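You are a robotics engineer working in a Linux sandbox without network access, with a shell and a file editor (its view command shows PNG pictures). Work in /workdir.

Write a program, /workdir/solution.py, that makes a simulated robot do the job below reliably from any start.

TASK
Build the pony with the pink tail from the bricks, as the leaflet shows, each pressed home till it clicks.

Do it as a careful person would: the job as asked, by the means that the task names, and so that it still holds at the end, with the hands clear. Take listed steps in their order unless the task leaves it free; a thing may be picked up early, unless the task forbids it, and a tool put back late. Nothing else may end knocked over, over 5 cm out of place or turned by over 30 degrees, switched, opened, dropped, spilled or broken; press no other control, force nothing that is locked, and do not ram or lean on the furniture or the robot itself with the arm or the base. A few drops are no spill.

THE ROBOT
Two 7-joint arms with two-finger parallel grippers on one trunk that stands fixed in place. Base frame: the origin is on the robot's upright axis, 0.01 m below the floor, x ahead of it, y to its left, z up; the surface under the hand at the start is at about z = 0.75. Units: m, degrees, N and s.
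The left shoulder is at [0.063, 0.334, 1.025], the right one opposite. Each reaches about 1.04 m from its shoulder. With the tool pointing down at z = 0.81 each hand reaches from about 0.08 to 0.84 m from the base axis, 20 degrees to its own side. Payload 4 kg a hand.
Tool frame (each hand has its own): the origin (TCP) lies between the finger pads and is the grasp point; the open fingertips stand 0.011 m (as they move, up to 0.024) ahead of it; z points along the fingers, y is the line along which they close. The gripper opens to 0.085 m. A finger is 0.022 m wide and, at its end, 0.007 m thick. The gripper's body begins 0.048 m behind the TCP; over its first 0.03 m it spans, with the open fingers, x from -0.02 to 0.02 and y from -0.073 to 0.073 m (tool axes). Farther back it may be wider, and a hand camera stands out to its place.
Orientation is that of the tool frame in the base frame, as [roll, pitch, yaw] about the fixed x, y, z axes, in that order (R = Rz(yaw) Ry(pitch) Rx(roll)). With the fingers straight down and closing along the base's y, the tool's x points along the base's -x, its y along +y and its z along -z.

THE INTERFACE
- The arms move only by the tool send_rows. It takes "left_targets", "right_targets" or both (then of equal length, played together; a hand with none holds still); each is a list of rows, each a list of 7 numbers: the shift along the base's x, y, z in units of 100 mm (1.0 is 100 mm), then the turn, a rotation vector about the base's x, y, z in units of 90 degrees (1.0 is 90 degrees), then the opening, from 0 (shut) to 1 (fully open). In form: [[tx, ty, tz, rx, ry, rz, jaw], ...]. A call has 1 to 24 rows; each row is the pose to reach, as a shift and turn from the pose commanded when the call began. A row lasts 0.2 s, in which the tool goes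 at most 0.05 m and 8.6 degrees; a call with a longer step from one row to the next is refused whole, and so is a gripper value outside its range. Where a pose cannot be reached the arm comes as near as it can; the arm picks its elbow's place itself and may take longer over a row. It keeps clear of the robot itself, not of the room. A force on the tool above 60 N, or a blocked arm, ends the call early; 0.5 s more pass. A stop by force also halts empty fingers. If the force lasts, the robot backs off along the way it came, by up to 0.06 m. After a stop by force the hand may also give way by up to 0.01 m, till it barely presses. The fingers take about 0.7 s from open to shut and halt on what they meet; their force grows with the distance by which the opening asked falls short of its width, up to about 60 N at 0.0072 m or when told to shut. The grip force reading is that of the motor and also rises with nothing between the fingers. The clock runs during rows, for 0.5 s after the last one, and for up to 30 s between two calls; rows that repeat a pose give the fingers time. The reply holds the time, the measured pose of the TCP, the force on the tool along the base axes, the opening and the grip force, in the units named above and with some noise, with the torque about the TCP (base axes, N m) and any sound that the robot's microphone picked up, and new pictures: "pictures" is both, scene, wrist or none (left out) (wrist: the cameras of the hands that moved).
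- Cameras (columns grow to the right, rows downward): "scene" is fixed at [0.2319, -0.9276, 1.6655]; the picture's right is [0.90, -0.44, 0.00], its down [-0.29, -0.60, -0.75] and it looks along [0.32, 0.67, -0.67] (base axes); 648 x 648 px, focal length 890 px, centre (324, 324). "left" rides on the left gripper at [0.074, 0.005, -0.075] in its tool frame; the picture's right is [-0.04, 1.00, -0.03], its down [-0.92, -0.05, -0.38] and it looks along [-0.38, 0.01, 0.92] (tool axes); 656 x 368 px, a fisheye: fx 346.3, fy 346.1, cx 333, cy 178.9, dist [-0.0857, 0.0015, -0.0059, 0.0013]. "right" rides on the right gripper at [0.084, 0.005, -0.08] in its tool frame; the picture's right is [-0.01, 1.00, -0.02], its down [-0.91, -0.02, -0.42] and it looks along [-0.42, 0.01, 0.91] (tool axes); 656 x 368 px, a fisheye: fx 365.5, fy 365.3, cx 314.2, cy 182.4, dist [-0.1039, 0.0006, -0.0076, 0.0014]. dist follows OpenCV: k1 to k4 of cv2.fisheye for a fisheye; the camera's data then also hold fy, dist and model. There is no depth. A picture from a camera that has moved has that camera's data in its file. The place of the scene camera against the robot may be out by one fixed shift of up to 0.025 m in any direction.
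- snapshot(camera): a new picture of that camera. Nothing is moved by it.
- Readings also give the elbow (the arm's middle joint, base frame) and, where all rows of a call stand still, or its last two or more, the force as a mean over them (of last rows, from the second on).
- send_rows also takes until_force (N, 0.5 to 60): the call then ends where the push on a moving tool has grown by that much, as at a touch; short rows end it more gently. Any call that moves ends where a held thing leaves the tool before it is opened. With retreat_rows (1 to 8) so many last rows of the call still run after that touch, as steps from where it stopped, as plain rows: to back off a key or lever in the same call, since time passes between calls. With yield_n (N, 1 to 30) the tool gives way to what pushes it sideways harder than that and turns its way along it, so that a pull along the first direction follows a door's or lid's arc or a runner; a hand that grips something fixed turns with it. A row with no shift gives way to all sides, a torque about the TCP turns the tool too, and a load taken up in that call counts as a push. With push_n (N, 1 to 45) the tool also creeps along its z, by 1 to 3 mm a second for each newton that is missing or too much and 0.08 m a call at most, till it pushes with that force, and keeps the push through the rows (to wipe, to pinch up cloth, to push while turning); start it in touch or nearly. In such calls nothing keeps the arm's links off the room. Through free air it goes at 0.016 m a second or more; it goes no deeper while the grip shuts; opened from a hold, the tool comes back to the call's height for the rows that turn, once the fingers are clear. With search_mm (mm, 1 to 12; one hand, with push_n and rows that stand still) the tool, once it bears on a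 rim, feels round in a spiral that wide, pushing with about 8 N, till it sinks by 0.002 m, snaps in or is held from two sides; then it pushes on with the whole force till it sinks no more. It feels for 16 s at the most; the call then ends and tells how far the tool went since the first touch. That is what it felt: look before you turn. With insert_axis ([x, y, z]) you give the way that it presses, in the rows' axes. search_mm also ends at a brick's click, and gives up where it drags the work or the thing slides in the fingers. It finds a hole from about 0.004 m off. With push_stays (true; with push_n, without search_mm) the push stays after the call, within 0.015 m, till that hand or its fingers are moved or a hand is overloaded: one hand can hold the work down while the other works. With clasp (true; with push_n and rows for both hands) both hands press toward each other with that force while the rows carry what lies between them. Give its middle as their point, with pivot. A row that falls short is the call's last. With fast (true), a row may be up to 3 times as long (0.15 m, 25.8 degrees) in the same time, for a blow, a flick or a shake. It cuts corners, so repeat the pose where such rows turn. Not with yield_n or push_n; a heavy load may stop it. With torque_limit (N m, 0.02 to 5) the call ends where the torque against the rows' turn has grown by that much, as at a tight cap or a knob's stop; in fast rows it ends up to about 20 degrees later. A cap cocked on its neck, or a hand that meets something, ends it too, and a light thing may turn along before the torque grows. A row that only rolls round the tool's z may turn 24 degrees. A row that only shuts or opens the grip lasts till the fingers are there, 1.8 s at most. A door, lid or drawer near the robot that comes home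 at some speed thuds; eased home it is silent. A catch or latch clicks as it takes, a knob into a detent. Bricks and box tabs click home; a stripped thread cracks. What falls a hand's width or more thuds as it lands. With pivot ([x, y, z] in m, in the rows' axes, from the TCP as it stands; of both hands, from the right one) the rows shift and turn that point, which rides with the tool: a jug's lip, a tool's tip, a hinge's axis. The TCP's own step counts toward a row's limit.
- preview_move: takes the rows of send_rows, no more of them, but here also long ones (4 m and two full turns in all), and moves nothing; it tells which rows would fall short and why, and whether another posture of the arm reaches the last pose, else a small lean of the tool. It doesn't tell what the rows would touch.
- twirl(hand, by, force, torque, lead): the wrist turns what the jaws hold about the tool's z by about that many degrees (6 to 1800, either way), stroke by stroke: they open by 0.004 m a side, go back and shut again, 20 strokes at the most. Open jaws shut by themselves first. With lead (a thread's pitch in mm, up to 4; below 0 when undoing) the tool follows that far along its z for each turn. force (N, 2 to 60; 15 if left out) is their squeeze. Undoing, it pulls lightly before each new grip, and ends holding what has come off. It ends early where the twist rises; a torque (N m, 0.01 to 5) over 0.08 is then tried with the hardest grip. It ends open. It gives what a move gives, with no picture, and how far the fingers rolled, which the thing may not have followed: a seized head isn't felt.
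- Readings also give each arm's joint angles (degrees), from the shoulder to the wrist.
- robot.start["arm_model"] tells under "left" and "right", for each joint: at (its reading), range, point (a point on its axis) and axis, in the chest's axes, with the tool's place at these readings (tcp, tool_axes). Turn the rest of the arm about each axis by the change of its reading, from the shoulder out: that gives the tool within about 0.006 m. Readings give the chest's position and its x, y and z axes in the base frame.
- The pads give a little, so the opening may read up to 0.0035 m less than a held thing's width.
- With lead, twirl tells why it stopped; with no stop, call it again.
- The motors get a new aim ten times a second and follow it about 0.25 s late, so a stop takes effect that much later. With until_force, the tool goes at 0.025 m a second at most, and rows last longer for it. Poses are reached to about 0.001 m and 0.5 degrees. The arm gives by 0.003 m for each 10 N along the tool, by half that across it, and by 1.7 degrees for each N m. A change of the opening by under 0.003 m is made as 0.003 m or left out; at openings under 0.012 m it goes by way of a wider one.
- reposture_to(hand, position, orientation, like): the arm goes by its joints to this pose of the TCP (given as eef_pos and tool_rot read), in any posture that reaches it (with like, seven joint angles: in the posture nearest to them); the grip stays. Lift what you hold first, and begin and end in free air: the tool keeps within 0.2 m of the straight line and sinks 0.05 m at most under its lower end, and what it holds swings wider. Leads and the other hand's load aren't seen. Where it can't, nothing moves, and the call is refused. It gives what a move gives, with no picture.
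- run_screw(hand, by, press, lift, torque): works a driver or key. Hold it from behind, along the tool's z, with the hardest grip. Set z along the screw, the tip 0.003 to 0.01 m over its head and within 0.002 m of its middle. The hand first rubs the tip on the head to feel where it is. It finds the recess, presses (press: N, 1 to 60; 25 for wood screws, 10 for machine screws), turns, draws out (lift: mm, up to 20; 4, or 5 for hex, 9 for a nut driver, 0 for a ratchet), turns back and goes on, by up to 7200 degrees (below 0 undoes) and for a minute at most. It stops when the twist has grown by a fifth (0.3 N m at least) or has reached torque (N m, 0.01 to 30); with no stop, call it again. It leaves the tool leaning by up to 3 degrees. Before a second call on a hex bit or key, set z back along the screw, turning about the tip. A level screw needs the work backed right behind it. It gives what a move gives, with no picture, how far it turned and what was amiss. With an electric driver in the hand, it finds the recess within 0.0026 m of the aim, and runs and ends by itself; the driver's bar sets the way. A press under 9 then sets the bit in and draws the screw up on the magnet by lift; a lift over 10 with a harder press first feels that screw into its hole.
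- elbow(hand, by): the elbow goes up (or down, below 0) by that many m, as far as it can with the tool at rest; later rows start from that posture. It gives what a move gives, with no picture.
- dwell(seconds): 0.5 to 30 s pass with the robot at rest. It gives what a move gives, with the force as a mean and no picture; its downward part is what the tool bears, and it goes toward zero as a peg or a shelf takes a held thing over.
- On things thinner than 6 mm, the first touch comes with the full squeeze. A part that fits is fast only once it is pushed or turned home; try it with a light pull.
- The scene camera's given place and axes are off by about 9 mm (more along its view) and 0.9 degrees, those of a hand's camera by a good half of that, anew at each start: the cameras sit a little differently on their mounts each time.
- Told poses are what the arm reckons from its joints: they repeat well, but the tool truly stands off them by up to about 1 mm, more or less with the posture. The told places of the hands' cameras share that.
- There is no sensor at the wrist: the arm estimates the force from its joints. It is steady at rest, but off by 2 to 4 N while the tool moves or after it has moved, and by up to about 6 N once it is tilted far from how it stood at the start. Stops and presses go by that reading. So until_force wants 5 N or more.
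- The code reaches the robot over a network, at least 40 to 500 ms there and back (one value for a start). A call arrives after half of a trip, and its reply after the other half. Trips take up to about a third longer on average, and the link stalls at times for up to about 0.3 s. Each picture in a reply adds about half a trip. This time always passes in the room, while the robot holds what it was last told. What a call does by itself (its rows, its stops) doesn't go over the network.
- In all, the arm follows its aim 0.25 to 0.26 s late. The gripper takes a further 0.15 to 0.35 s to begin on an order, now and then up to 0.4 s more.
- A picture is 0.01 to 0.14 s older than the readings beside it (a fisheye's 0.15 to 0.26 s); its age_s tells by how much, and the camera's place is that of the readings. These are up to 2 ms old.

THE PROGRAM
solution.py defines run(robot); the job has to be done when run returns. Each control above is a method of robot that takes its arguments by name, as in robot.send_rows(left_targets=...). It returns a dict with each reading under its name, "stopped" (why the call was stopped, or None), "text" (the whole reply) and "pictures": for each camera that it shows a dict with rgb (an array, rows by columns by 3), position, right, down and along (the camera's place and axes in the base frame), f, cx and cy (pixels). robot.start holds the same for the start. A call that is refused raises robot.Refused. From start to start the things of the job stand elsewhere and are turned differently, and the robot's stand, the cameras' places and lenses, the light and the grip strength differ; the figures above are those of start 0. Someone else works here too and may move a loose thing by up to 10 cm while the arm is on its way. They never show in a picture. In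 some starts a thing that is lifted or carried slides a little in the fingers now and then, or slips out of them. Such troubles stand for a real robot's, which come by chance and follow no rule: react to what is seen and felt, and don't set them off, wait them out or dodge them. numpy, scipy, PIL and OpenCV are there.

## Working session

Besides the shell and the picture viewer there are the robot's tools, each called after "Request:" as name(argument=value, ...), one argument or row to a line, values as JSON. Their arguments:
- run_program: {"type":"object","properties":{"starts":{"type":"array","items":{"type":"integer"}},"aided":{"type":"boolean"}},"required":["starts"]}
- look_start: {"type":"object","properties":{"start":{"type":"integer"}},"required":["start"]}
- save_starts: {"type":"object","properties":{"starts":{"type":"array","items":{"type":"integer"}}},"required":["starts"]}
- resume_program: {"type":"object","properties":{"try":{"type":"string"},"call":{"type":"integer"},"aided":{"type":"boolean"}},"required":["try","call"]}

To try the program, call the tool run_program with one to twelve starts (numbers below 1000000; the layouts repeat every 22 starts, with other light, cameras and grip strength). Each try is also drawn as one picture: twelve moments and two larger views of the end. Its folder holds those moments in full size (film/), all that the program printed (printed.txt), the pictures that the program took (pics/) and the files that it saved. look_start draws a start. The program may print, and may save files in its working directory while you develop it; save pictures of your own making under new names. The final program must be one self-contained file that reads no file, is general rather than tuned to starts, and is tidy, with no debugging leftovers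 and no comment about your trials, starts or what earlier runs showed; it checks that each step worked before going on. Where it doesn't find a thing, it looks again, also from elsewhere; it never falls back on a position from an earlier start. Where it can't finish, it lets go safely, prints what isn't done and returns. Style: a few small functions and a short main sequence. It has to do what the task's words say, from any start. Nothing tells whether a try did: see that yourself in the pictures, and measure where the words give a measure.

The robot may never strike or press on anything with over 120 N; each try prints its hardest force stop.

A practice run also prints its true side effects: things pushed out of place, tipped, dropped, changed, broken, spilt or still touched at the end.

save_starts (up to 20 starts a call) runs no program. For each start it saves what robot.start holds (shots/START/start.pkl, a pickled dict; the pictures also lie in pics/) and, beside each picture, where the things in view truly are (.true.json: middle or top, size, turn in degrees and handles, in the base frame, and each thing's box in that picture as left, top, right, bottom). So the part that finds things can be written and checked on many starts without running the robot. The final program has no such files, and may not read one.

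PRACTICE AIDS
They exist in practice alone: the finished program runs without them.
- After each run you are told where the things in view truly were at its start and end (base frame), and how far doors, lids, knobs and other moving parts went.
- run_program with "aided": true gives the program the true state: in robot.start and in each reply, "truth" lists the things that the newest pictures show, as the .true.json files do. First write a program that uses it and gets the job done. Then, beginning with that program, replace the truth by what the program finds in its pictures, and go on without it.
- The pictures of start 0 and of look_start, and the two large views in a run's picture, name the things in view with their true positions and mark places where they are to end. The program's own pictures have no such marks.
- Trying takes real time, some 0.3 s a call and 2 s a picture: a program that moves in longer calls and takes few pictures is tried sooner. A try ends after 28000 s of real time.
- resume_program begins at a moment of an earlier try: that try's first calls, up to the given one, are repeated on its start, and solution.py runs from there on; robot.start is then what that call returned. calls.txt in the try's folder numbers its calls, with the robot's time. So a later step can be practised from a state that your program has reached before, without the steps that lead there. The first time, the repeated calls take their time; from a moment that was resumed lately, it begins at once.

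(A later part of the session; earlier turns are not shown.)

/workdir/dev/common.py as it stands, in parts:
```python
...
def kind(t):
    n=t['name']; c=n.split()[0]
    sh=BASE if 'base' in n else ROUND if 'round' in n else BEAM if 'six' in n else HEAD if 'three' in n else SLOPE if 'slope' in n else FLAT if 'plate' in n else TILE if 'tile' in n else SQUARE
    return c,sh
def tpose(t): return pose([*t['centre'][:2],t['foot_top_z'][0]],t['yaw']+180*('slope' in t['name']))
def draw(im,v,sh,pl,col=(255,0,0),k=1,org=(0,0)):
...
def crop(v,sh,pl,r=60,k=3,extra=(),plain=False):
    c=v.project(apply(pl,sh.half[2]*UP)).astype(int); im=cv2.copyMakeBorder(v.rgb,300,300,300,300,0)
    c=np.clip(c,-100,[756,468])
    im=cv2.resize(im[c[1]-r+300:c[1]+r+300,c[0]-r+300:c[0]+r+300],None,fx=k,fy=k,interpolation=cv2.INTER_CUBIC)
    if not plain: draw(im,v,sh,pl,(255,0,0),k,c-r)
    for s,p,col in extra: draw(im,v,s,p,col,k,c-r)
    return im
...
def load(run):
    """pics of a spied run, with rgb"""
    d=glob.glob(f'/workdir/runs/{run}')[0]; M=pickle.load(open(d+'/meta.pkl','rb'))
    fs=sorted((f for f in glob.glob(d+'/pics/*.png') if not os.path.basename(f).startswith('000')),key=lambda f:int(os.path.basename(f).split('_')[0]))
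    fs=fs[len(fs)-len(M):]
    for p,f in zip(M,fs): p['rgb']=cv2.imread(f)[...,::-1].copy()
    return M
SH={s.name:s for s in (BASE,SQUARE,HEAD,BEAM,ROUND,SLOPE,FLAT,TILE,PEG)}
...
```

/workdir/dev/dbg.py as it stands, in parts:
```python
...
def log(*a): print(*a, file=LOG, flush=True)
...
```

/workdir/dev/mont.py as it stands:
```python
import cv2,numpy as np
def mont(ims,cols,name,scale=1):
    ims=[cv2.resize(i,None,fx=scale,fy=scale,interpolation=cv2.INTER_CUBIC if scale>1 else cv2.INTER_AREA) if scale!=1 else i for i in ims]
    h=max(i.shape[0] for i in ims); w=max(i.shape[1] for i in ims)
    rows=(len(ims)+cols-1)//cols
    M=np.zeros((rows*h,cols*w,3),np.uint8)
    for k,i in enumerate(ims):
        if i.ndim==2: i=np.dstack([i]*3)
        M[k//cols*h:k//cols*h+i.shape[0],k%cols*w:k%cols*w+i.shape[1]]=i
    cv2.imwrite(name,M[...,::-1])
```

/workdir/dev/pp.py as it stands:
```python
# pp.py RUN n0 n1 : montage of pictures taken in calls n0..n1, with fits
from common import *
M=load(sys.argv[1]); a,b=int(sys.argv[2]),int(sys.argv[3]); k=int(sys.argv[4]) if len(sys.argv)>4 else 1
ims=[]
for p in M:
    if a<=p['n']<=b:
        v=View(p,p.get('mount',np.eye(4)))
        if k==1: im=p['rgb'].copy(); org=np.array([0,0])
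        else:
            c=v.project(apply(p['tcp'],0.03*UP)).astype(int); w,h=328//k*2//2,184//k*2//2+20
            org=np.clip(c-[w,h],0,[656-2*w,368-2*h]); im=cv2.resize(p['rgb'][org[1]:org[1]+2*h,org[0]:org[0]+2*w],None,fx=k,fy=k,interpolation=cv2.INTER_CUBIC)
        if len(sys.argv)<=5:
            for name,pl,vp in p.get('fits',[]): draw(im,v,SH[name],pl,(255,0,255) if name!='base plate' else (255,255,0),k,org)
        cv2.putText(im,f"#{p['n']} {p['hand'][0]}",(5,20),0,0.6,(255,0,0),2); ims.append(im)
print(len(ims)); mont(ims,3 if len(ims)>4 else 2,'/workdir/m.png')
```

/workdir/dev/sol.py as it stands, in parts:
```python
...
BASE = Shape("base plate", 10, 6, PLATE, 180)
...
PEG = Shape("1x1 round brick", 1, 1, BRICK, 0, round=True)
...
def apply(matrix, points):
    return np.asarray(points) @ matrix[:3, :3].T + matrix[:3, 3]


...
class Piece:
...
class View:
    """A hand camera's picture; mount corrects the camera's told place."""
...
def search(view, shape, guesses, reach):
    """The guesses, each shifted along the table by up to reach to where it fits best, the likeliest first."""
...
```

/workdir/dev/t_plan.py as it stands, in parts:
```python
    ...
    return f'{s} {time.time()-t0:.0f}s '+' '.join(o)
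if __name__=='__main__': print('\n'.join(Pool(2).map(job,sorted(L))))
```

```bash
cd /workdir && cat > dev/pecks.py <<'E'
# pecks.py RUNGLOB STEP : height over the seat and force during the presses of a step
import sys,re,glob
for f in sorted(glob.glob(f'/workdir/runs/{sys.argv[1]}/log.txt')):
    on=False; o=''; seat=None
    for l in open(f):
        if l.startswith('PLAN'):
            on=l.split()[1]==sys.argv[2] and 'final' in l; seat=None
            if on: o+=' '.join(l.split('->')[1].split()[:3])+' '
        elif on and l.startswith('  seat'): seat=[float(x) for x in l.split()[1:]]; o+='|'
        elif on and l.startswith('  held'):
            c=eval(re.search(r'change (\[.*?\])',l)[1])
            if max(map(abs,c))>1: o+=f'slide{c}'
        elif on and l.startswith(('FINGER','TROUBLE')): o+=l[:7]; seat=None
        elif on and l.strip()=='pressed': seat=None
        elif on and seat and l.startswith('   #') and '{}' in l:
            p=eval(re.search(r' p(\[.*?\])',l)[1]); F=eval(re.search(r' F(\[.*?\])',l)[1])
            o+=f" {p[2]-seat[2]:.1f}/{F[2]:.0f}{'*' if 'click' in l else ''}"
    if o: print(f.split('/')[-2],o)
E
python dev/pecks.py '0[12][046]_*' 12; python dev/pecks.py '0[12][046]_*' 8;  python dev/pecks.py '0[12][046]_*' 9
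```

```text
016_start1 left az-95 tilt26 || 2.2/2 1.9/7 1.5/11 -1.2/13* -1.1/2
016_start12 left az-64 tilt18 || 3.2/3 2.9/8 2.7/11 -0.1/13* -0.1/1
016_start13 left az-107 tilt18 || 4.3/4 4.3/9 4.3/13 4.4/17 4.4/2slide[-1.8, 0.1, 0.4]| 3.1/3 3.1/6 3.2/11 3.1/14 3.1/-2| 2.1/3 1.6/7 -1.4/6* -1.4/-0
016_start3 left az-85 tilt34 || 2.9/3 2.5/8 -0.5/8* -0.5/1
016_start5 right az84 tilt26 || 3.2/1 3.0/4 2.8/8 2.0/13 1.6/17 1.4/21 0.5/24 -0.1/28* -0.2/-3
016_start6 left az-62 tilt34 || 11.1/14 11.0/4| 2.9/5 2.6/8 2.3/11 2.1/14 1.6/18 -0.5/19 -0.7/23 -1.0/25* -1.0/2
016_start8 left az-87 tilt18 || 2.6/1 2.4/7 2.2/12 1.9/15 -0.7/18* -0.7/1
016_start9 left az-95 tilt34 TROUBLEright az85 tilt18 || 2.1/4 1.7/8 -1.0/9* -1.0/3
020_start11 left az-54 tilt18 || 3.0/6 2.6/8 -0.1/10* -0.1/4
020_start14 left az-84 tilt34 || 3.4/4 1.3/7 0.3/12* 0.3/4
020_start16 right az82 tilt34 || 10.0/13 10.0/4| 9.1/11 7.3/15 4.5/13 2.9/15 2.8/0FINGER 
020_start20 left az-69 tilt26 || 3.3/5 3.0/7 2.8/12 2.8/15 -0.2/14* -0.2/1
020_start21 left az-76 tilt26 || 2.8/3 2.4/7 0.2/8 -0.3/12* -0.3/2
020_start23 left az-95 tilt26 |slide[-1.1, 0.2, -0.5]| 7.3/9 7.3/14 7.3/1| 2.0/4 1.8/8 1.5/12 -1.1/14* -1.1/3
020_start24 left az-89 tilt26 |slide[-1.3, -0.1, 0.0]| 10.5/10 5.7/9 5.7/14 5.6/18 5.5/23 5.3/26 5.4/0FINGER 
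020_start25 left az-85 tilt34 || 3.5/6 2.9/9 1.7/12 0.2/15* 0.1/3
020_start26 left az-85 tilt26 || 9.5/10 5.6/8 3.5/11 3.4/0FINGER 
020_start27 right az84 tilt26 || 2.9/3 2.7/7 2.4/12 2.2/15 0.9/18 0.6/22 0.2/26 -0.5/29* -0.7/-1
024_start30 left az-87 tilt18 || 3.2/4 2.9/8 2.7/14 2.4/18 -0.7/20* -0.7/3
024_start38 right az81 tilt34 || 8.5/7 7.5/11 5.5/14 3.7/16 3.2/19 3.0/23 2.1/26 1.6/-1TROUBLE
024_start39 left az-112 tilt18 || 2.8/2 2.4/5 -0.4/5* -0.4/-2
016_start1 left az-95 tilt26 || 2.6/3 2.2/7 2.0/11 -0.6/12* -0.6/2
016_start12 left az-64 tilt18 || 3.5/3 3.2/7 3.0/11 2.5/16 -0.2/18* -0.2/0
016_start13 left az-17 tilt34 || 3.1/3 2.9/6 2.7/9 0.0/12* 0.0/2
016_start3 left az-85 tilt34 || 3.4/4 3.1/8 0.6/9 0.2/12* 0.2/0
016_start5 left az-96 tilt26 || 3.0/3 2.6/8 2.5/12 -0.4/12* -0.5/2
016_start6 left az-62 tilt34 || 3.1/5 2.7/8 2.3/12 -0.4/13* -0.4/2
016_start8 left az-87 tilt26 || 3.3/4 3.2/9 3.2/13 3.1/2| 2.3/3 2.0/7 1.4/12 -1.0/13* -1.0/1
016_start9 left az-95 tilt26 || 3.8/6 3.2/10 0.4/10* 0.4/2
020_start11 left az-54 tilt18 || 2.9/4 2.5/8 -0.1/8* -0.2/2
020_start14 left az-84 tilt34 || 3.3/6 3.0/8 0.3/11* 0.3/3
020_start16 right az82 tilt34 || 2.8/4 2.4/9 2.1/14 -0.7/12* -0.7/3
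020_start20 left az-69 tilt26 || 3.0/4 2.7/9 2.5/13 -0.4/15* -0.4/3
020_start21 left az-77 tilt26 || 3.4/4 3.1/8 2.8/12 -0.1/13* -0.1/3
020_start23 left az-94 tilt26 || 2.9/3 2.6/8 2.4/11 2.0/15 -1.0/16* -1.0/3
020_start24 left az-89 tilt34 || 5.2/5 5.1/9 5.1/13 5.1/17 5.1/-0| 4.1/3 3.8/7 3.6/11 0.5/12* 0.5/0
020_start25 left az-85 tilt34 || 3.2/3 2.0/6 -0.2/9* -0.2/1
020_start26 left az-85 tilt26 || 2.5/2 1.8/4 -0.8/5* -0.7/0
020_start27 left az-97 tilt26 || 3.0/3 2.7/9 2.5/13 2.1/16 -0.6/17* -0.6/2
024_start30 left az-87 tilt26 || 3.4/6 3.2/9 3.0/13 2.7/18 -0.3/17* -0.3/1
024_start37 right az48 tilt34 || 2.3/4 1.8/8 1.7/13 -1.2/14* -1.3/2
024_start38 right az82 tilt34 || 3.2/2 3.0/6 2.8/10 2.5/14 -0.2/17* -0.2/-2
024_start39 left az-12 tilt34 || 3.3/1 2.9/6 0.4/6 0.0/10* 0.0/-1FINGER FINGER FINGER FINGER FINGER TROUBLETROUBLETROUBLETROUBLETROUBLE
016_start1 right az85 tilt26 || 3.0/3 2.6/8 2.4/12 -0.3/13* -0.3/1
016_start12 left az-64 tilt26 || 3.3/2 3.0/7 2.9/11 2.3/16 -0.5/19* -0.2/2
016_start13 left az-107 tilt18 || 5.5/4 5.4/9 5.4/12 5.4/16 5.6/0| 5.2/5 5.2/8 5.2/13 5.3/1| 5.2/5 5.2/8 5.2/12 5.0/15 5.2/20 4.8/28 5.0/1| 2.1/2 1.6/9 1.3/12 -1.2/12* -1.2/2
016_start3 right az95 tilt18 || 2.9/4 2.5/9 0.0/9* 0.0/2
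016_start5 right az84 tilt10 slide[1.1, 0.5, 0.4]|| 3.1/2 2.7/6 2.4/10 -0.3/11* -0.4/-1
016_start6 right az-62 tilt26 || 3.1/4 2.7/9 2.6/14 -0.1/16* -0.4/3
016_start8 right az93 tilt18 || 3.2/3 2.8/7 2.6/12 -0.2/12* -0.2/0
016_start9 left az-95 tilt18 || 6.2/7 6.1/11 5.7/13 4.0/17 4.0/21 4.0/26 2.3/29 2.0/1FINGER 
020_start11 left az-54 tilt18 || 2.9/4 2.5/8 -0.3/8* -0.3/0
020_start14 right az96 tilt26 || 2.2/3 2.0/7 -0.8/9* -0.8/2
020_start16 right az82 tilt18 || 3.2/6 3.0/9 2.7/13 0.0/13* 0.0/3
020_start20 left az-69 tilt26 || 5.5/6 5.5/10 5.5/13 5.5/18 5.7/2| 2.9/4 2.7/8 2.5/12 2.2/16 -0.4/17* -0.4/4
020_start21 right az-77 tilt-0 || 3.8/1 3.9/5 3.8/10 3.7/16 3.9/-0| 6.1/5 6.0/9 6.0/14 6.0/-1| 5.7/4 5.7/8 5.8/13 5.6/20 5.6/-0slide[3.9, 0.1, 1.0]| 4.7/2 4.7/7 4.6/12 4.6/14 4.6/-3slide[-4.1, -0.3, -0.6]| 5.4/4 5.3/10 5.2/14 5.2/19 5.2/24 5.1/27 5.0/-1slide[4.3, -0.0, 0.8]| 3.9/4 3.9/8 3.9/11 3.9/16 3.9/0slide[-4.4, 0.2, -0.7]| 1.7/1 1.7/6 1.6/10 -1.1/11 -1.1/14 -1.2/20 -1.2/23 -1.2/29 -1.2/1FINGER 
020_start23 right az85 tilt26 || 3.6/2 3.4/6 3.2/10 2.8/15 0.0/16* 0.0/2
020_start24 right az91 tilt18 || 2.5/3 2.2/6 2.0/11 -0.8/12* -0.8/-0
020_start25 right az95 tilt18 || 2.5/1 2.1/5 -0.6/7* -0.6/-0
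020_start26 left az95 tilt-10 || 2.1/3 1.6/7 -1.1/6* -1.1/-1
020_start27 right az83 tilt10 slide[1.1, 0.1, 0.5]|| 3.2/3 2.9/7 2.7/10 2.5/15 -0.4/16* -0.5/1
024_start30 right az93 tilt18 || 3.2/2 2.9/7 2.8/12 2.3/17 -0.3/16* -0.4/-0
024_start37 right az48 tilt18 || 3.6/5 3.3/9 2.9/13 0.0/12* 0.0/0
024_start38 right az82 tilt18 || 3.7/0 3.5/5 3.3/11 3.2/15 0.3/15* 0.2/1
024_start39 left az68 tilt10 || 2.5/3 2.5/7 -0.2/6* -0.3/0
```

```bash
cd /workdir && for k in 0 1 2 3 4 5 6 7 10 11 13 14 15 16 17 18 19; do echo "== $k: $(python dev/pecks.py '0[12][046]_*' $k | wc -l)"; python dev/pecks.py '0[12][046]_*' $k | grep -E '\|.*\|.*\||FINGER' | cut -c1-420; done
```

```text
== 0: 33
== 1: 29
016_start13 right az73 tilt34 || 4.2/5 4.3/9 4.3/13 3.5/2| 3.0/5 2.7/8 -0.3/10* -0.3/3
== 2: 28
016_start5 right az-7 tilt34 || 4.2/4 4.2/8 4.2/14 4.2/0| 3.4/1 3.0/7 0.4/6* 0.4/-2
== 3: 26
== 4: 25
020_start27 right az83 tilt18 || 3.0/3 3.0/7 3.0/11 3.0/15 2.9/1| 3.4/5 3.5/9 3.5/11 3.5/16 3.5/1| 2.4/2 2.1/7 1.6/10 -0.9/14* -0.9/3
024_start31 right az85 tilt18 || 3.8/3 3.7/8 3.7/13 3.8/0| 3.5/5 3.5/10 3.5/14 3.6/1| 3.2/3 2.9/7 2.7/12 -0.2/13* -0.5/1
== 5: 25
016_start1 left az-5 tilt18 || 4.0/4 4.0/7 4.0/13 4.0/16 4.0/0| 3.2/3 2.9/6 2.4/10 -0.1/16* -0.1/2
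== 6: 24
020_start21 left az-77 tilt18 || 3.2/4 3.1/8 3.2/13 3.1/16 2.6/-0| 2.4/3 2.2/7 1.9/11 -0.8/12* -0.8/1
020_start23 left az85 tilt-0 || 3.6/6 3.6/11 3.5/14 3.5/1| 3.0/2 2.7/6 2.6/11 2.2/14 -0.6/15* -0.6/1
== 7: 23
== 10: 21
024_start39 right az68 tilt18 || 5.7/10 5.7/16 5.8/3| 2.7/5 2.0/9 -0.6/11* -0.6/3
== 11: 21
016_start1 left az-5 tilt18 || 3.5/4 3.5/8 3.5/11 3.5/16 3.1/0| 2.6/4 2.3/7 2.0/10 -0.8/11* -0.8/2
024_start38 left az-8 tilt34 || 3.3/3 3.4/7 3.4/10 3.4/13 3.3/16 3.4/0| 2.4/2 2.2/5 1.9/9 1.8/12 -1.1/13* -1.1/1
== 13: 20
016_start9 right az85 tilt18 || 3.3/6 3.2/10 3.2/15 2.9/-0| 2.7/3 2.2/8 -0.7/11* -0.7/2
020_start11 left az35 tilt34 || 3.7/6 3.6/10 3.6/14 3.8/4| 3.0/4 2.5/8 1.9/12 -0.8/12* -0.9/2
020_start24 right az1 tilt18 || 3.2/2 3.1/7 3.1/11 3.1/17 2.7/-1| 2.4/3 2.0/7 1.7/12 -1.0/12* -1.0/1
024_start30 right az3 tilt18 || 3.5/3 3.5/8 3.4/13 3.4/17 3.4/0| 2.7/2 2.4/7 2.2/11 -0.8/12* -0.8/1
== 14: 20
020_start14 right az-83 tilt-10 || 3.7/5 3.8/9 3.7/13 3.7/1| 3.5/5 1.5/7 -0.4/9* -0.4/1
020_start26 right az95 tilt26 || 3.2/3 3.1/7 3.1/11 3.2/16 3.2/1| 3.2/2 3.2/6 3.2/10 3.2/13 3.2/0| 3.4/4 1.1/6 -1.0/8* -1.0/3
024_start30 right az93 tilt18 || 3.4/3 3.3/8 3.3/13 3.2/18 3.2/23 3.2/28 3.2/0| 2.4/2 2.1/7 1.9/11 1.7/17 -0.9/18* -1.0/0
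== 15: 19
016_start3 right az20 tilt18 || 4.2/7 4.2/11 4.2/2| 4.4/7 4.6/11 4.6/2| 2.8/4 0.4/6* 0.4/2
016_start5 right az9 tilt18 TROUBLEright az9 tilt18 TROUBLEright az9 tilt18 slide[1.1, 0.4, 0.4]TROUBLEright az9 tilt18 TROUBLEright az9 tilt18 TROUBLEright az9 tilt18 || 3.8/4 3.8/8 3.8/0| 3.6/2 3.6/7 3.6/11 3.4/-1| 2.3/0 1.0/2 -0.7/6* -0.6/0
020_start16 right az8 tilt18 || 3.4/6 3.4/9 3.4/2| 3.4/3 3.4/8 3.4/0| 3.4/3 3.4/7 3.3/10 3.3/0| 3.4/4 3.4/6 3.4/10 3.4/-1| 2.2/2 0.8/4 -0.7/6* -0.8/-1
020_start26 right az20 tilt26 || 3.8/4 3.9/7 3.9/1| 3.5/4 3.5/8 3.5/2| 2.0/1 -0.8/4* -0.9/2
024_start30 right az17 tilt18 || 3.9/3 3.9/8 3.9/0| 2.6/3 0.5/4 -0.5/8* -0.5/2
== 16: 17
016_start6 right az28 tilt34 || 4.2/6 4.2/10 4.2/3| 4.1/5 4.0/10 4.1/2| 3.2/5 0.6/7 0.1/11* 0.1/3FINGER FINGER FINGER FINGER 
020_start11 right az36 tilt26 || 2.5/4 1.5/7 0.6/9 -0.6/12* -0.6/2FINGER FINGER FINGER 
020_start14 right az7 tilt18 || 4.5/5 -0.3/3* -0.3/1FINGER 
020_start20 right az21 tilt26 || 2.5/5 1.5/8 0.6/11 -0.6/13* -0.6/3FINGER FINGER 
020_start21 right az14 tilt18 || 3.6/2 0.3/3 -0.2/8* -0.2/1FINGER 
020_start24 right az1 tilt18 || 4.5/6 4.5/10 4.2/1| 2.9/4 2.1/7 1.3/10 -0.6/13* -0.6/0
020_start26 right az5 tilt26 || 3.0/4 2.5/7 0.9/10 -0.8/12* -0.9/3FINGER 
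024_start30 right az2 tilt18 || 4.6/6 4.6/10 4.7/2| 2.7/3 0.3/5 -0.6/11* -0.6/2
== 17: 16
016_start1 right az86 tilt34 || 4.1/6 4.1/11 4.1/2| 2.4/4 -0.1/4* -0.1/2
016_start13 right az73 tilt34 || 3.9/4 3.8/8 3.9/1| 3.8/4 3.7/8 3.8/0| 2.6/2 -0.4/5* -0.4/2
016_start5 right az84 tilt34 slide[0.6, 2.3, 0.3]|| 3.9/3 3.9/7 3.9/12 3.9/-2| 4.2/2 4.2/7 4.2/11 4.3/-2| 4.3/2 4.2/7 4.2/12 4.4/-2| 4.5/2 4.5/6 4.5/10 4.5/-4slide[-0.0, 1.3, -0.0]| 4.5/1 4.5/6 4.5/9 4.5/-4| 3.2/-1 0.4/1* 0.4/-4
016_start6 right az92 tilt34 || 3.0/7 3.0/5| 4.4/9 4.4/5| 3.4/7 3.3/4TROUBLEright az91 tilt34 || 3.5/6 0.7/8* 0.7/3
020_start16 right az83 tilt34 || 6.2/6 6.2/10 6.2/2| 4.7/6 1.9/8* 1.9/3
020_start24 right az91 tilt34 || 3.4/3 3.4/8 3.4/0| 3.4/3 3.4/8 3.4/-0| 3.6/4 3.7/9 3.7/2| 2.8/3 -0.4/5* -0.4/1
020_start27 right az84 tilt34 || 3.6/2 3.6/7 3.6/12 3.6/-0| 3.4/2 3.4/6 3.4/12 3.4/-0| 3.6/2 3.5/6 3.6/12 3.6/0| 3.4/2 3.4/6 3.4/10 3.4/-1| 3.4/2 3.4/7 3.4/11 3.4/-1| 3.1/3 3.0/7 3.0/11 3.0/-0| 2.8/3 2.8/7 2.7/11 2.8/-0| 2.8/2 2.8/6 2.8/11 2.8/0| 2.9/2 2.9/7 2.9/11 2.4/-1| 2.6/3 2.5/7 2.5/11 2.5/1| 2.3/2 2.3/6 2.4/11 2.4/-0| 2.4/-0 2.4/4 2.4/10 2.4/2| 2.3/1 2.2/6 2.2/10 2.2/0| 2.5/3 2.5/6 2.5/11 2.3/0slide[1.9, -2.5,
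== 18: 16
016_start5 right az-6 tilt18 || 3.9/0 3.8/5 3.9/10 3.9/-4| 2.2/-1 -0.3/0* -0.3/-2
016_start9 left az-6 tilt18 || 4.3/4 4.5/8 4.5/-0| 4.8/5 4.7/8 4.8/-1| 1.6/3 0.9/6* 0.9/1
020_start11 left az14 tilt18 || 4.7/7 4.7/12 4.6/1| 4.6/7 4.7/11 4.7/1| 4.8/8 4.8/2| 2.3/5 0.9/7* 0.9/2
020_start24 right az1 tilt18 || 3.2/5 3.2/11 3.3/2slide[-0.1, -1.1, 0.1]| 1.9/3 -0.9/3* -0.9/1
020_start27 right az-6 tilt18 || 3.8/4 3.8/8 3.9/-0| 3.7/5 3.7/9 4.0/1| 3.5/5 3.5/11 3.4/3| 2.1/4 -0.2/4 -0.8/7* -0.9/1
== 19: 16
016_start3 left az-41 tilt18 || 3.6/6 3.6/9 3.6/1| 2.2/2 -0.7/5* -0.7/2
020_start11 left az-32 tilt18 || 3.9/7 3.9/12 3.9/2| 4.3/8 4.3/3| 4.7/8 4.7/3| 3.1/5 0.5/6* 0.5/2
020_start20 left az-41 tilt18 || 3.2/4 3.2/8 3.2/2| 2.2/3 0.5/5 -0.8/7* -0.8/1
```

```bash
cd /workdir && sed -n '/^PLAN 9.*final/,/^PLAN 10/p' runs/020_start21/log.txt | grep -A2 pictures | grep -oE '^   #[0-9]+|held.*' | tr '\n' ' '; n=$(sed -n '/^PLAN 9.*final/,/^PLAN 10/p' runs/020_start21/log.txt | grep pictures | grep -oE '#[0-9]+' | tr -d '#' | sed -n '5p;6p' | tr '\n' ' '); python dev/pp.py 020_start21 $n 3
```

```text
   #235    #236    #237    #241 held [0.9, 0.5, 30.4] change [0.9, 0.5, 0.6] [ 0.  -0.  -0.1] like 0.55    #243 held [0.6, 0.4, 30.5] change [-0.3, -0.1, 0.1] [ 0.  -0.2 -0. ] like 0.55    #250 held [0.5, 0.4, 30.6] change [-0.1, 0.0, 0.1] [ 0.  0. -0.] like 0.54    #256 held [0.2, 0.5, 30.7] change [-0.3, 0.1, 0.1] [-0.  -0.1 -0. ] like 0.54    #263 held [4.1, 0.5, 31.8] change [3.9, 0.1, 1.0] [-0.   9.8  0.1] like 0.67    #270 held [0.0, 0.2, 31.1] change [-4.1, -0.3, -0.6] [ 0.  -9.7  0.2] like 0.59    #279 held [4.3, 0.2, 32.0] change [4.3, -0.0, 0.8] [-0.   9.9  0. ] like 0.60    #286 held [-0.1, 0.4, 31.3] change [-4.4, 0.2, -0.7] [ 0.  -9.8  0. ] like 0.56    #301    #302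 2
```

```bash
cd /workdir && cat > dev/perch.py <<'E'
from common import *
def cases():
    out=[]
    for d in sorted(glob.glob('/workdir/runs/024_*')):
        run=d.split('/')[-1]; M=load(run); kinds=[]
        for i,c in enumerate(pickle.load(open(d+'/cases.pkl','rb'))):
            P=M[c['pics'][0]:c['pics'][1]]; known=[Piece(a,SH[b],p) for a,b,p in c['known']]
            k=(c['kind'][0],SH[c['kind'][1]]); kinds.append(k); T={}
            for p in P:
                for t in p['truth']: T[t['name'],tuple(t['centre'])]=t
            tr=[t for t in T.values() if t['name'].split()[0]==k[0] and (kind(t)==k or k[1] is PEG and 'round' in t['name']) and all(norm(q.middle-t['centre'])>0.012 for q in known if q.kind==k)]
            out.append(dict(name=f'{run[9:]}.{i}',P=P,known=known,kind=k,kinds=list(kinds),truth=tr[0] if tr else None,built=c['built'],n=c['n']))
    return out
def views(c): return [View(p,p['mount']) for p in c['P']]
if __name__=='__main__':
    C=cases(); ims=[]
    for c in C:
        t=c['truth']; B=c['known'][0].place
        print(c['name'],c['n'],c['built'],c['kind'][0],c['kind'][1].name,t and (np.round(apply(inv(B),t['centre'])*1000),t['tilt'],round((t['foot_top_z'][0]-B[2,3])*1000)))
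        if c['name'].endswith('2') or c['name'] in('28.1','38.1'):
            v=views(c)[1]; im=crop(v,BASE,B,r=110,k=2,plain=True); cv2.putText(im,c['name'],(5,20),0,0.7,(255,0,0),2); ims.append(im)
    mont(ims,4,'/workdir/m.png')
E
python dev/perch.py
```

```text
17.0 87 1 purple 2x2 brick (array([ 37., -35.,  23.]), 0, 11)
17.1 135 1 pink round brick (array([-23., -25.,  23.]), 0, 11)
17.2 183 1 white 2x2 brick (array([-105.,  -97.,   12.]), 0, 0)
28.0 139 4 white 2x2 brick (array([-590.,   86.,  242.]), 4, 229)
28.1 189 4 pink slope (array([ -30., -119.,    6.]), 140, -13)
28.2 239 4 teal plate (array([ 20., -34.,  16.]), 0, 10)
29.0 92 1 purple 2x2 brick (array([ 1., -7., 23.]), 0, 11)
29.1 142 1 pink round brick (array([ 50., -23.,  23.]), 0, 11)
29.2 192 1 white 2x2 brick (array([ 30., -13.,  46.]), 0, 35)
30.0 422 17 yellow 1x1 round brick None
30.1 472 17 red 1x1 round brick None
31.0 248 8 teal plate (array([  -5., -149.,    6.]), 180, 1)
31.1 298 8 white slope (array([ -56., -151.,   12.]), 0, 1)
31.2 348 8 yellow tile (array([-38.,  -7.,  72.]), 1, 69)
32.0 88 1 purple 2x2 brick None
32.1 136 1 pink round brick (array([190.,  -0.,  16.]), 90, -5)
32.2 184 1 white 2x2 brick None
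34.0 70 0 pink round brick (array([39., -6., 23.]), 0, 11)
34.1 118 0 purple 2x2 brick (array([-28., -29.,  23.]), 0, 11)
34.2 166 0 white 2x2 brick (array([-68., -20.,  23.]), 0, 11)
35.0 176 6 pink slope (array([  2., -78.,   7.]), 140, -13)
35.1 226 6 white 2x6 brick (array([ 15., -20.,  27.]), 90, 11)
35.2 274 6 teal plate (array([  39., -123.,    5.]), 0, 0)
36.0 91 1 purple 2x2 brick (array([-13.,  -4.,  23.]), 0, 11)
36.1 141 1 pink round brick (array([  48., -115.,   18.]), 126, -3)
36.2 193 1 white 2x2 brick (array([ 20., -12.,  23.]), 0, 11)
37.0 311 10 white 2x2 brick (array([-315., -149.,   12.]), 0, 0)
37.1 361 10 yellow tile (array([ 11., -40.,  14.]), 0, 11)
37.2 413 10 pink slope (array([ -412., -1045.,  -734.]), 140, -753)
38.0 390 15 red 1x1 round brick None
38.1 439 15 yellow 1x1 round brick None
38.2 491 15 blue 1x1 round brick None
39.0 480 13 white 2x3 brick (array([-136., -249., -724.]), 90, -740)
39.1 530 13 pink slope (array([ 460., -151., -733.]), 140, -752)
39.2 582 13 red 1x1 round brick None
```

View /workdir/m.png

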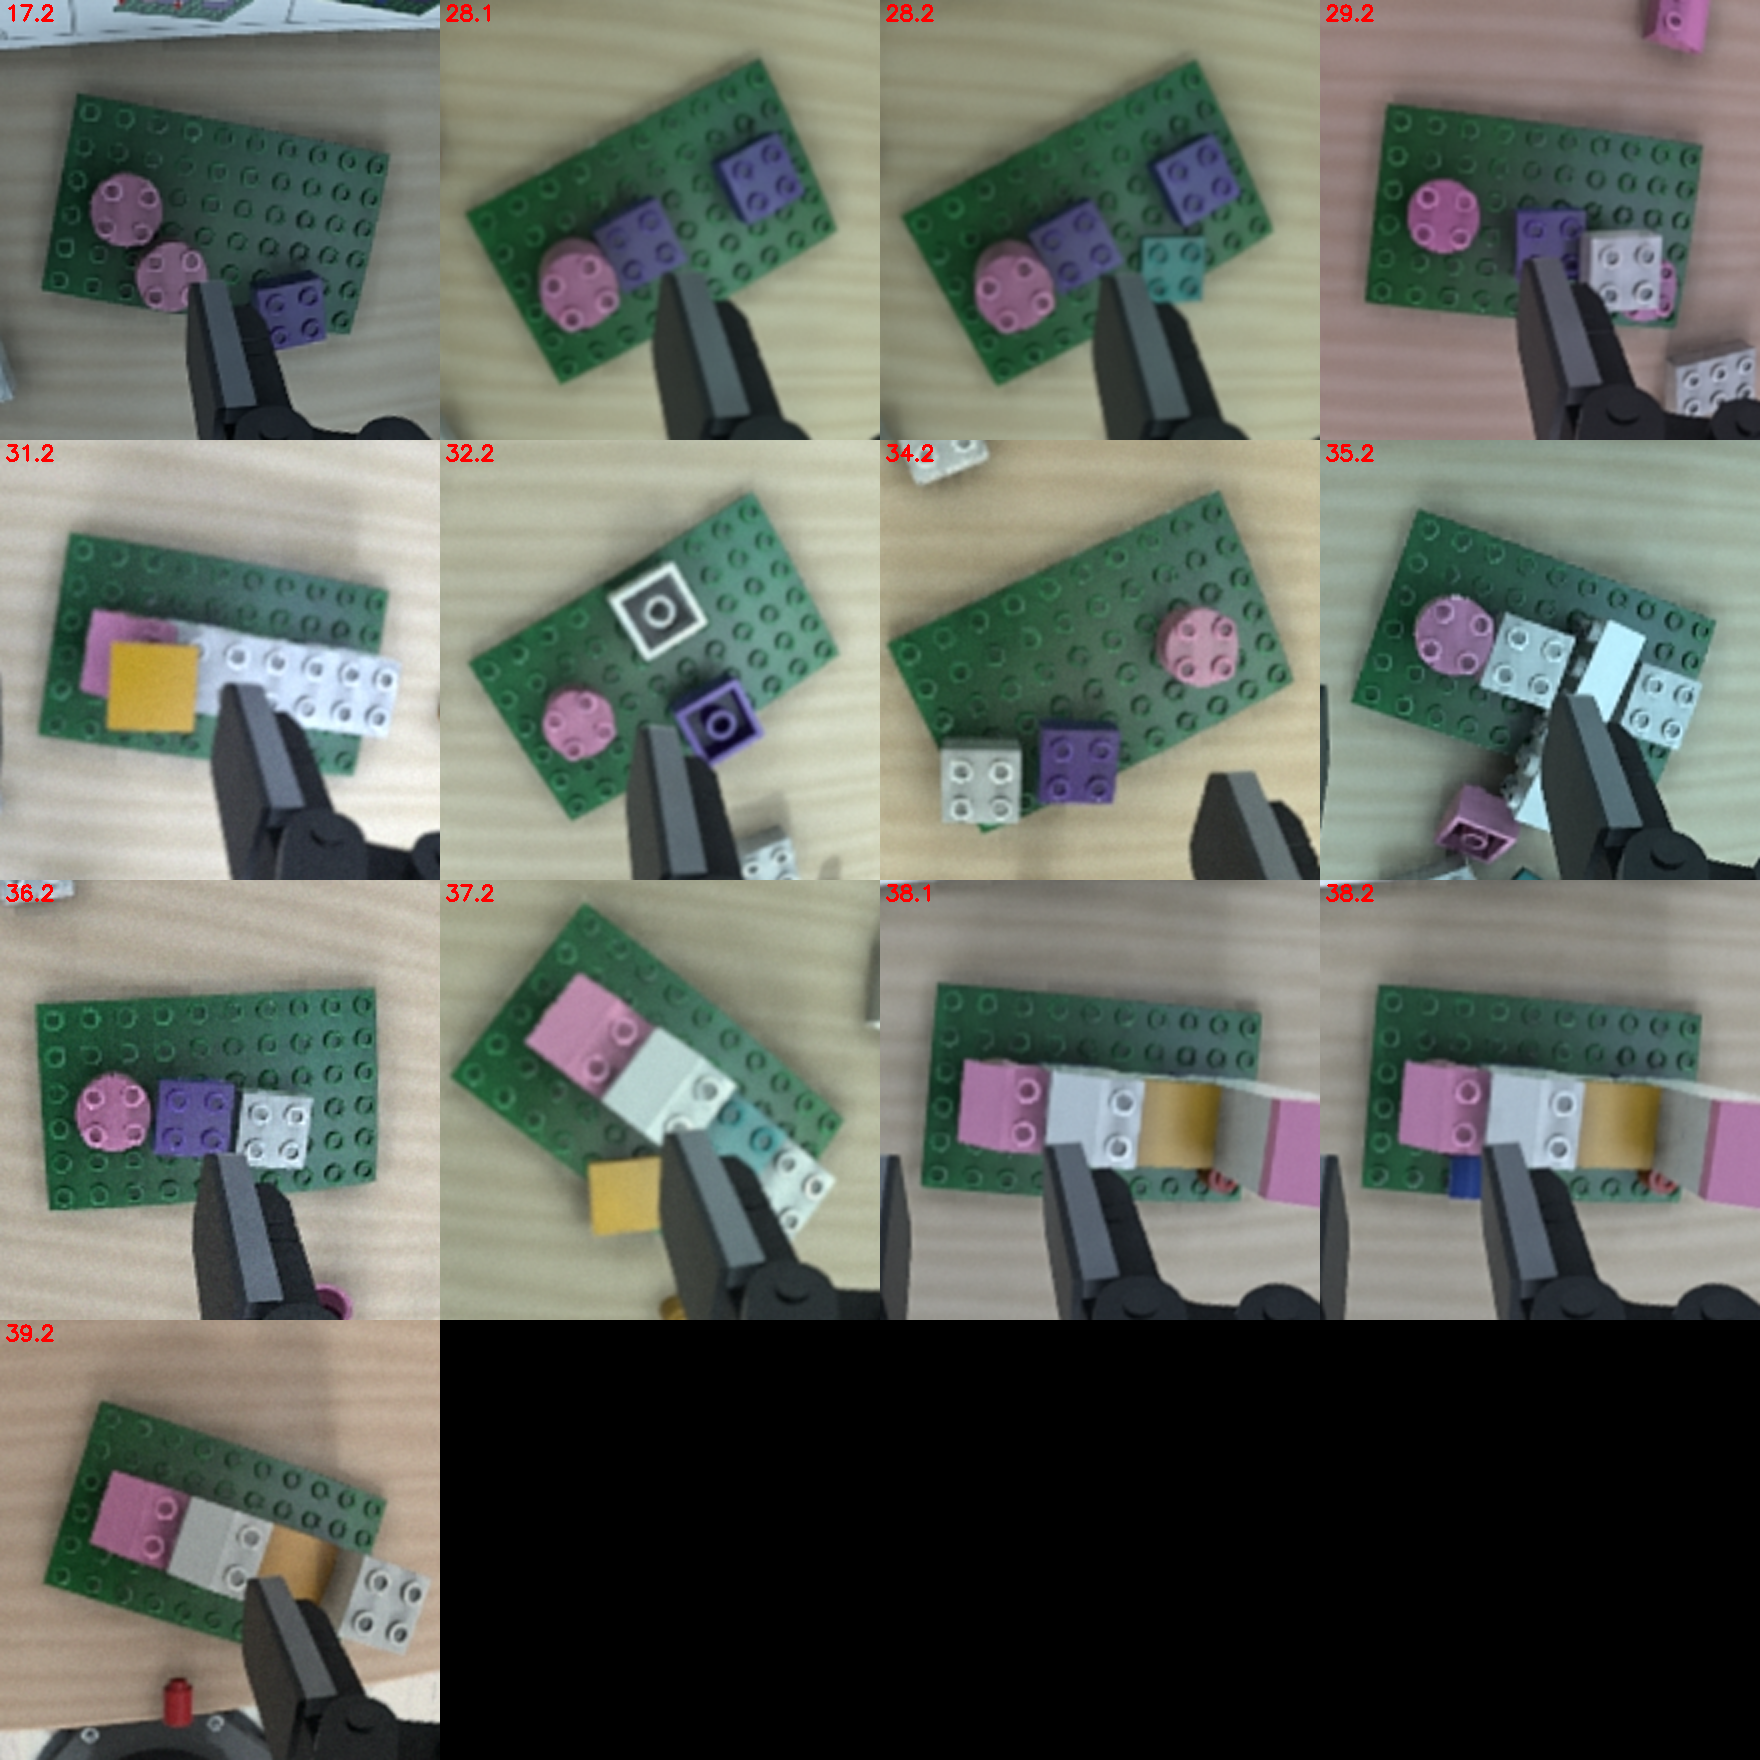

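```bash
cd /workdir && grep -E 'base|MOUNT|TROUBLE' runs/024_start32/log.txt | tail -12 | cut -c1-150; grep -B3 -A1 -h 'slipped' runs/0{16,20,23,24}_*/log.txt | cut -c1-210; grep -h -B8 slipped runs/0{16,20,23,24}_*/log.txt | grep PLAN | cut -c1-200
```

```text
  base [680.5, 35.6, 744.1] -54.93 change [0.2, -0.1, -0.8] sup 0.58 seen 1.00
  base [687.7, 28.6, 741.9] -54.87 change [-0.1, 0.3, -0.9] sup 0.84 seen 0.98
  base [685.2, 31.6, 741.2] -54.72 change [1.7, 1.4, -2.0] sup 0.79 seen 1.00
  base [681.9, 29.6, 744.8] -55.05 change [-0.1, -0.3, -0.5] sup 0.79 seen 0.97
  base [681.5, 34.3, 743.3] -54.94 change [0.3, -0.3, -0.7] sup 0.77 seen 1.00
  base [683.8, 35.6, 741.6] -54.71 change [0.4, -0.3, -0.6] sup 0.79 seen 1.00
MOUNT [-1.6, -5.6, -4.8] [687.8, 33.9, 748.4] -54.7 0.4
  base [687.7, 34.7, 748.3] -54.42 change [-0.1, 0.8, -0.2] sup 0.67 seen 0.95
  base [687.4, 34.6, 748.1] -54.45 change [-0.3, -0.1, -0.4] sup 0.75 seen 0.75
  base [687.6, 35.1, 748.6] -54.72 change [0.3, -0.1, 0.1] sup 0.45 seen 0.92
  base [687.6, 35.2, 748.6] -54.74 change [0.1, 0.0, 0.1] sup 0.45 seen 0.92
  base [687.3, 35.4, 748.6] -54.75 change [0.2, 0.1, 0.1] sup 0.39 seen 0.92
   #407 t781.7 send r {} p[605.8, 125.2, 775.3] F[-0.2, -1.1, 0.0] w0.0155 j[23, 65, -28, 58, 16, 49, 40] ez1.21  
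   #408 t784.1 send r {} p[599.9, 106.2, 846.8] F[-0.1, -0.3, -1.2] w0.0155 j[20, 58, -31, 59, 16, 55, 39] ez1.25  
   #409 t785.7 send r {} p[610.5, 33.5, 901.8] F[-1.1, -0.9, -0.3] w0.0 j[17, 46, -24, 71, 12, 49, 20] ez1.32 HEARD thud STOP stopped in row 5 (right hand): the held thing left the tool; the commanded pose is n
TROUBLE the blue 1x1 round brick slipped out of the fingers
   #410 t787.3 send r {} p[607.3, 28.3, 950.8] F[-1.7, -0.4, -0.9] w0.0 j[16, 43, -25, 68, 11, 56, 21] ez1.34  
--
  base [680.2, -48.1, 739.6] -90.69 change [-0.6, 0.2, 0.1] sup 0.64 seen 0.43
  seat 635.9 29.0 779.2
   #458 t928.9 send r {'until_force': 10} p[632.1, 31.2, 797.1] F[3.7, 0.8, 2.1] w0.0 j[58, 62, 32, 64, -4, 51, -71] ez1.22  STOP stopped in row 13 (right hand): the held thing left the tool; the commanded pose
TROUBLE the yellow 1x1 round brick slipped out of the fingers
   #459 t930.5 send r {} p[624.8, 35.6, 845.7] F[3.5, 0.8, 0.9] w0.0 j[58, 57, 33, 63, -3, 55, -70] ez1.25  
--
   #69 t174.1 send l {} p[535.6, -182.1, 782.1] F[1.2, 2.4, 3.0] w0.0316 j[18, 63, -37, 78, 14, 23, 42] ez1.22  
   #70 t176.5 send l {} p[531.5, -146.2, 846.1] F[1.0, -0.9, 0.3] w0.0316 j[12, 55, -41, 83, 12, 28, 43] ez1.27  
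   #71 t178.8 send l {} p[634.6, -77.4, 861.1] F[0.6, -0.6, 2.4] w0.0 j[45, 45, 12, 86, -2, 17, -12] ez1.32  STOP stopped in row 10 (left hand): the held thing left the tool; the commanded pose is now the measu
TROUBLE the pink round brick slipped out of the fingers
   #72 t180.4 send l {} p[625.0, -72.2, 907.6] F[0.8, 0.0, 0.5] w0.0 j[46, 40, 12, 86, -2, 22, -12] ez1.35  
--
   #466 t991.7 send l {'until_force': 12} p[829.6, 340.8, 764.6] F[-1.0, 0.4, 0.1] w0.0291 j[-16, 67, -26, 57, 18, 36, 21] ez1.19  
   #467 t993.5 send l {} p[828.8, 340.5, 763.9] F[-1.4, 1.1, 0.4] w0.0156 j[-16, 67, -26, 57, 18, 36, 21] ez1.19  
   #468 t995.1 send l {} p[817.2, 347.6, 801.4] F[0.0, 0.5, -1.4] w0.0 j[-18, 63, -27, 60, 17, 38, 21] ez1.22  STOP stopped in row 6 (left hand): the held thing left the tool; the commanded pose is now the meas
TROUBLE the blue 1x1 round brick slipped out of the fingers
   #469 t996.9 send l {} p[808.8, 351.5, 849.4] F[-1.0, -0.7, -2.2] w0.0 j[-19, 58, -28, 60, 16, 42, 22] ez1.25  
--
   #193 t403.6 send l {'until_force': 12} p[558.9, 67.1, 769.6] F[1.3, 1.8, 0.1] w0.0454 j[-7, 62, -41, 82, 13, 46, 84] ez1.23  
   #194 t405.2 send l {} p[559.0, 67.2, 769.8] F[1.3, 2.0, 0.1] w0.0317 j[-7, 62, -41, 82, 13, 46, 84] ez1.23  
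   #195 t406.8 send l {} p[562.8, 81.2, 809.8] F[0.9, -0.7, -2.1] w0.0 j[-9, 58, -42, 81, 12, 51, 84] ez1.25  STOP stopped in row 6 (left hand): the held thing left the tool; the commanded pose is now the measu
TROUBLE the white 2x6 brick slipped out of the fingers
   #196 t408.4 send l {} p[565.2, 89.3, 858.1] F[0.1, 1.9, -0.5] w0.0 j[-11, 54, -44, 79, 10, 56, 84] ez1.27  
--
   #280 t562.6 send r {} p[627.4, -314.3, 770.2] F[0.2, -3.4, 0.9] w0.0317 j[31, 56, 29, 84, 3, 44, -91] ez1.26  
   #281 t565.0 send r {} p[620.7, -285.8, 838.8] F[-1.5, -3.0, -0.2] w0.0317 j[35, 50, 31, 82, 4, 53, -92] ez1.29  
   #282 t567.4 send r {} p[672.5, -73.5, 905.9] F[0.9, -0.8, 0.0] w0.0 j[37, 43, 12, 76, 14, 44, -51] ez1.33 HEARD thud STOP stopped in row 10 (right hand): the held thing left the tool; the commanded pose is n
TROUBLE the white 2x2 brick slipped out of the fingers
   #283 t569.1 send r {} p[664.0, -71.3, 954.2] F[1.1, -1.1, -1.4] w0.0 j[38, 39, 12, 74, 14, 50, -50] ez1.35  
--
   #269 t1382.4 send r {} p[581.7, -183.0, 768.7] F[1.2, -1.6, 1.8] w0.0316 j[-26, 62, -43, 90, 5, 38, 89] ez1.23  
   #270 t1385.0 send r {} p[581.9, -219.7, 833.1] F[0.6, 0.0, 0.1] w0.0316 j[-32, 56, -45, 88, 3, 47, 90] ez1.26  
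   #271 t1387.1 send r {} p[641.7, -82.5, 861.1] F[1.1, -2.3, 0.9] w0.0 j[-13, 55, -41, 78, 0, 43, 72] ez1.27  STOP stopped in row 6 (right hand): the held thing left the tool; the commanded pose is now the mea
TROUBLE the pink slope slipped out of the fingers
   #272 t1388.9 send r {} p[640.4, -93.6, 908.3] F[1.1, -0.2, 1.3] w0.0 j[-15, 51, -42, 76, -1, 48, 71] ez1.29  
--
   #186 t415.1 send r {} p[530.1, 62.0, 770.7] F[-1.0, 0.6, 1.4] w0.0317 j[17, 55, -28, 83, 15, 35, 43] ez1.27  
   #187 t417.7 send r {} p[528.7, 41.9, 843.4] F[-1.1, 0.3, -1.7] w0.0317 j[14, 48, -31, 84, 13, 42, 44] ez1.31  
   #188 t419.2 send r {} p[587.1, -45.0, 854.5] F[-0.8, 1.1, -1.2] w0.0 j[5, 46, -28, 84, 10, 41, 40] ez1.32  STOP stopped in row 5 (right hand): the held thing left the tool; the commanded pose is now the meas
TROUBLE the white 2x6 brick slipped out of the fingers
   #189 t420.9 send r {} p[585.1, -51.7, 903.8] F[0.2, 0.4, -1.5] w0.0 j[4, 41, -29, 82, 8, 48, 41] ez1.34  
PLAN 15 blue 1x1 round brick | right az74 tilt18 reach0.635 cost0.3 at[606.0, 131.0, 743.0] -> right az18 tilt18 reach0.571 cost1.0 at[651.0, -84.0, 884.0] final
PLAN 19 blue 1x1 round brick | left az-30 tilt26 reach0.654 cost1.5 at[835.0, 338.0, 731.0] -> left az-50 tilt26 reach0.514 cost1.2 at[650.0, 92.0, 737.0] final
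PLAN 6 pink slope | right  az90 tilt34 reach0.520 cost1.9 at[583.0, -177.0, 737.0] up1.00 -> right  az75 tilt34 reach0.669 cost2.0 at[728.0, 94.0, 781.0] up1.00 final 0 s
PLAN 7 white 2x6 brick | right  az86 tilt18 reach0.551 cost0.4 at[530.0, 66.0, 739.0] up1.00 -> right  az48 tilt18 reach0.557 cost0.8 at[673.0, -165.0, 784.0] up1.00 final 0 s
```

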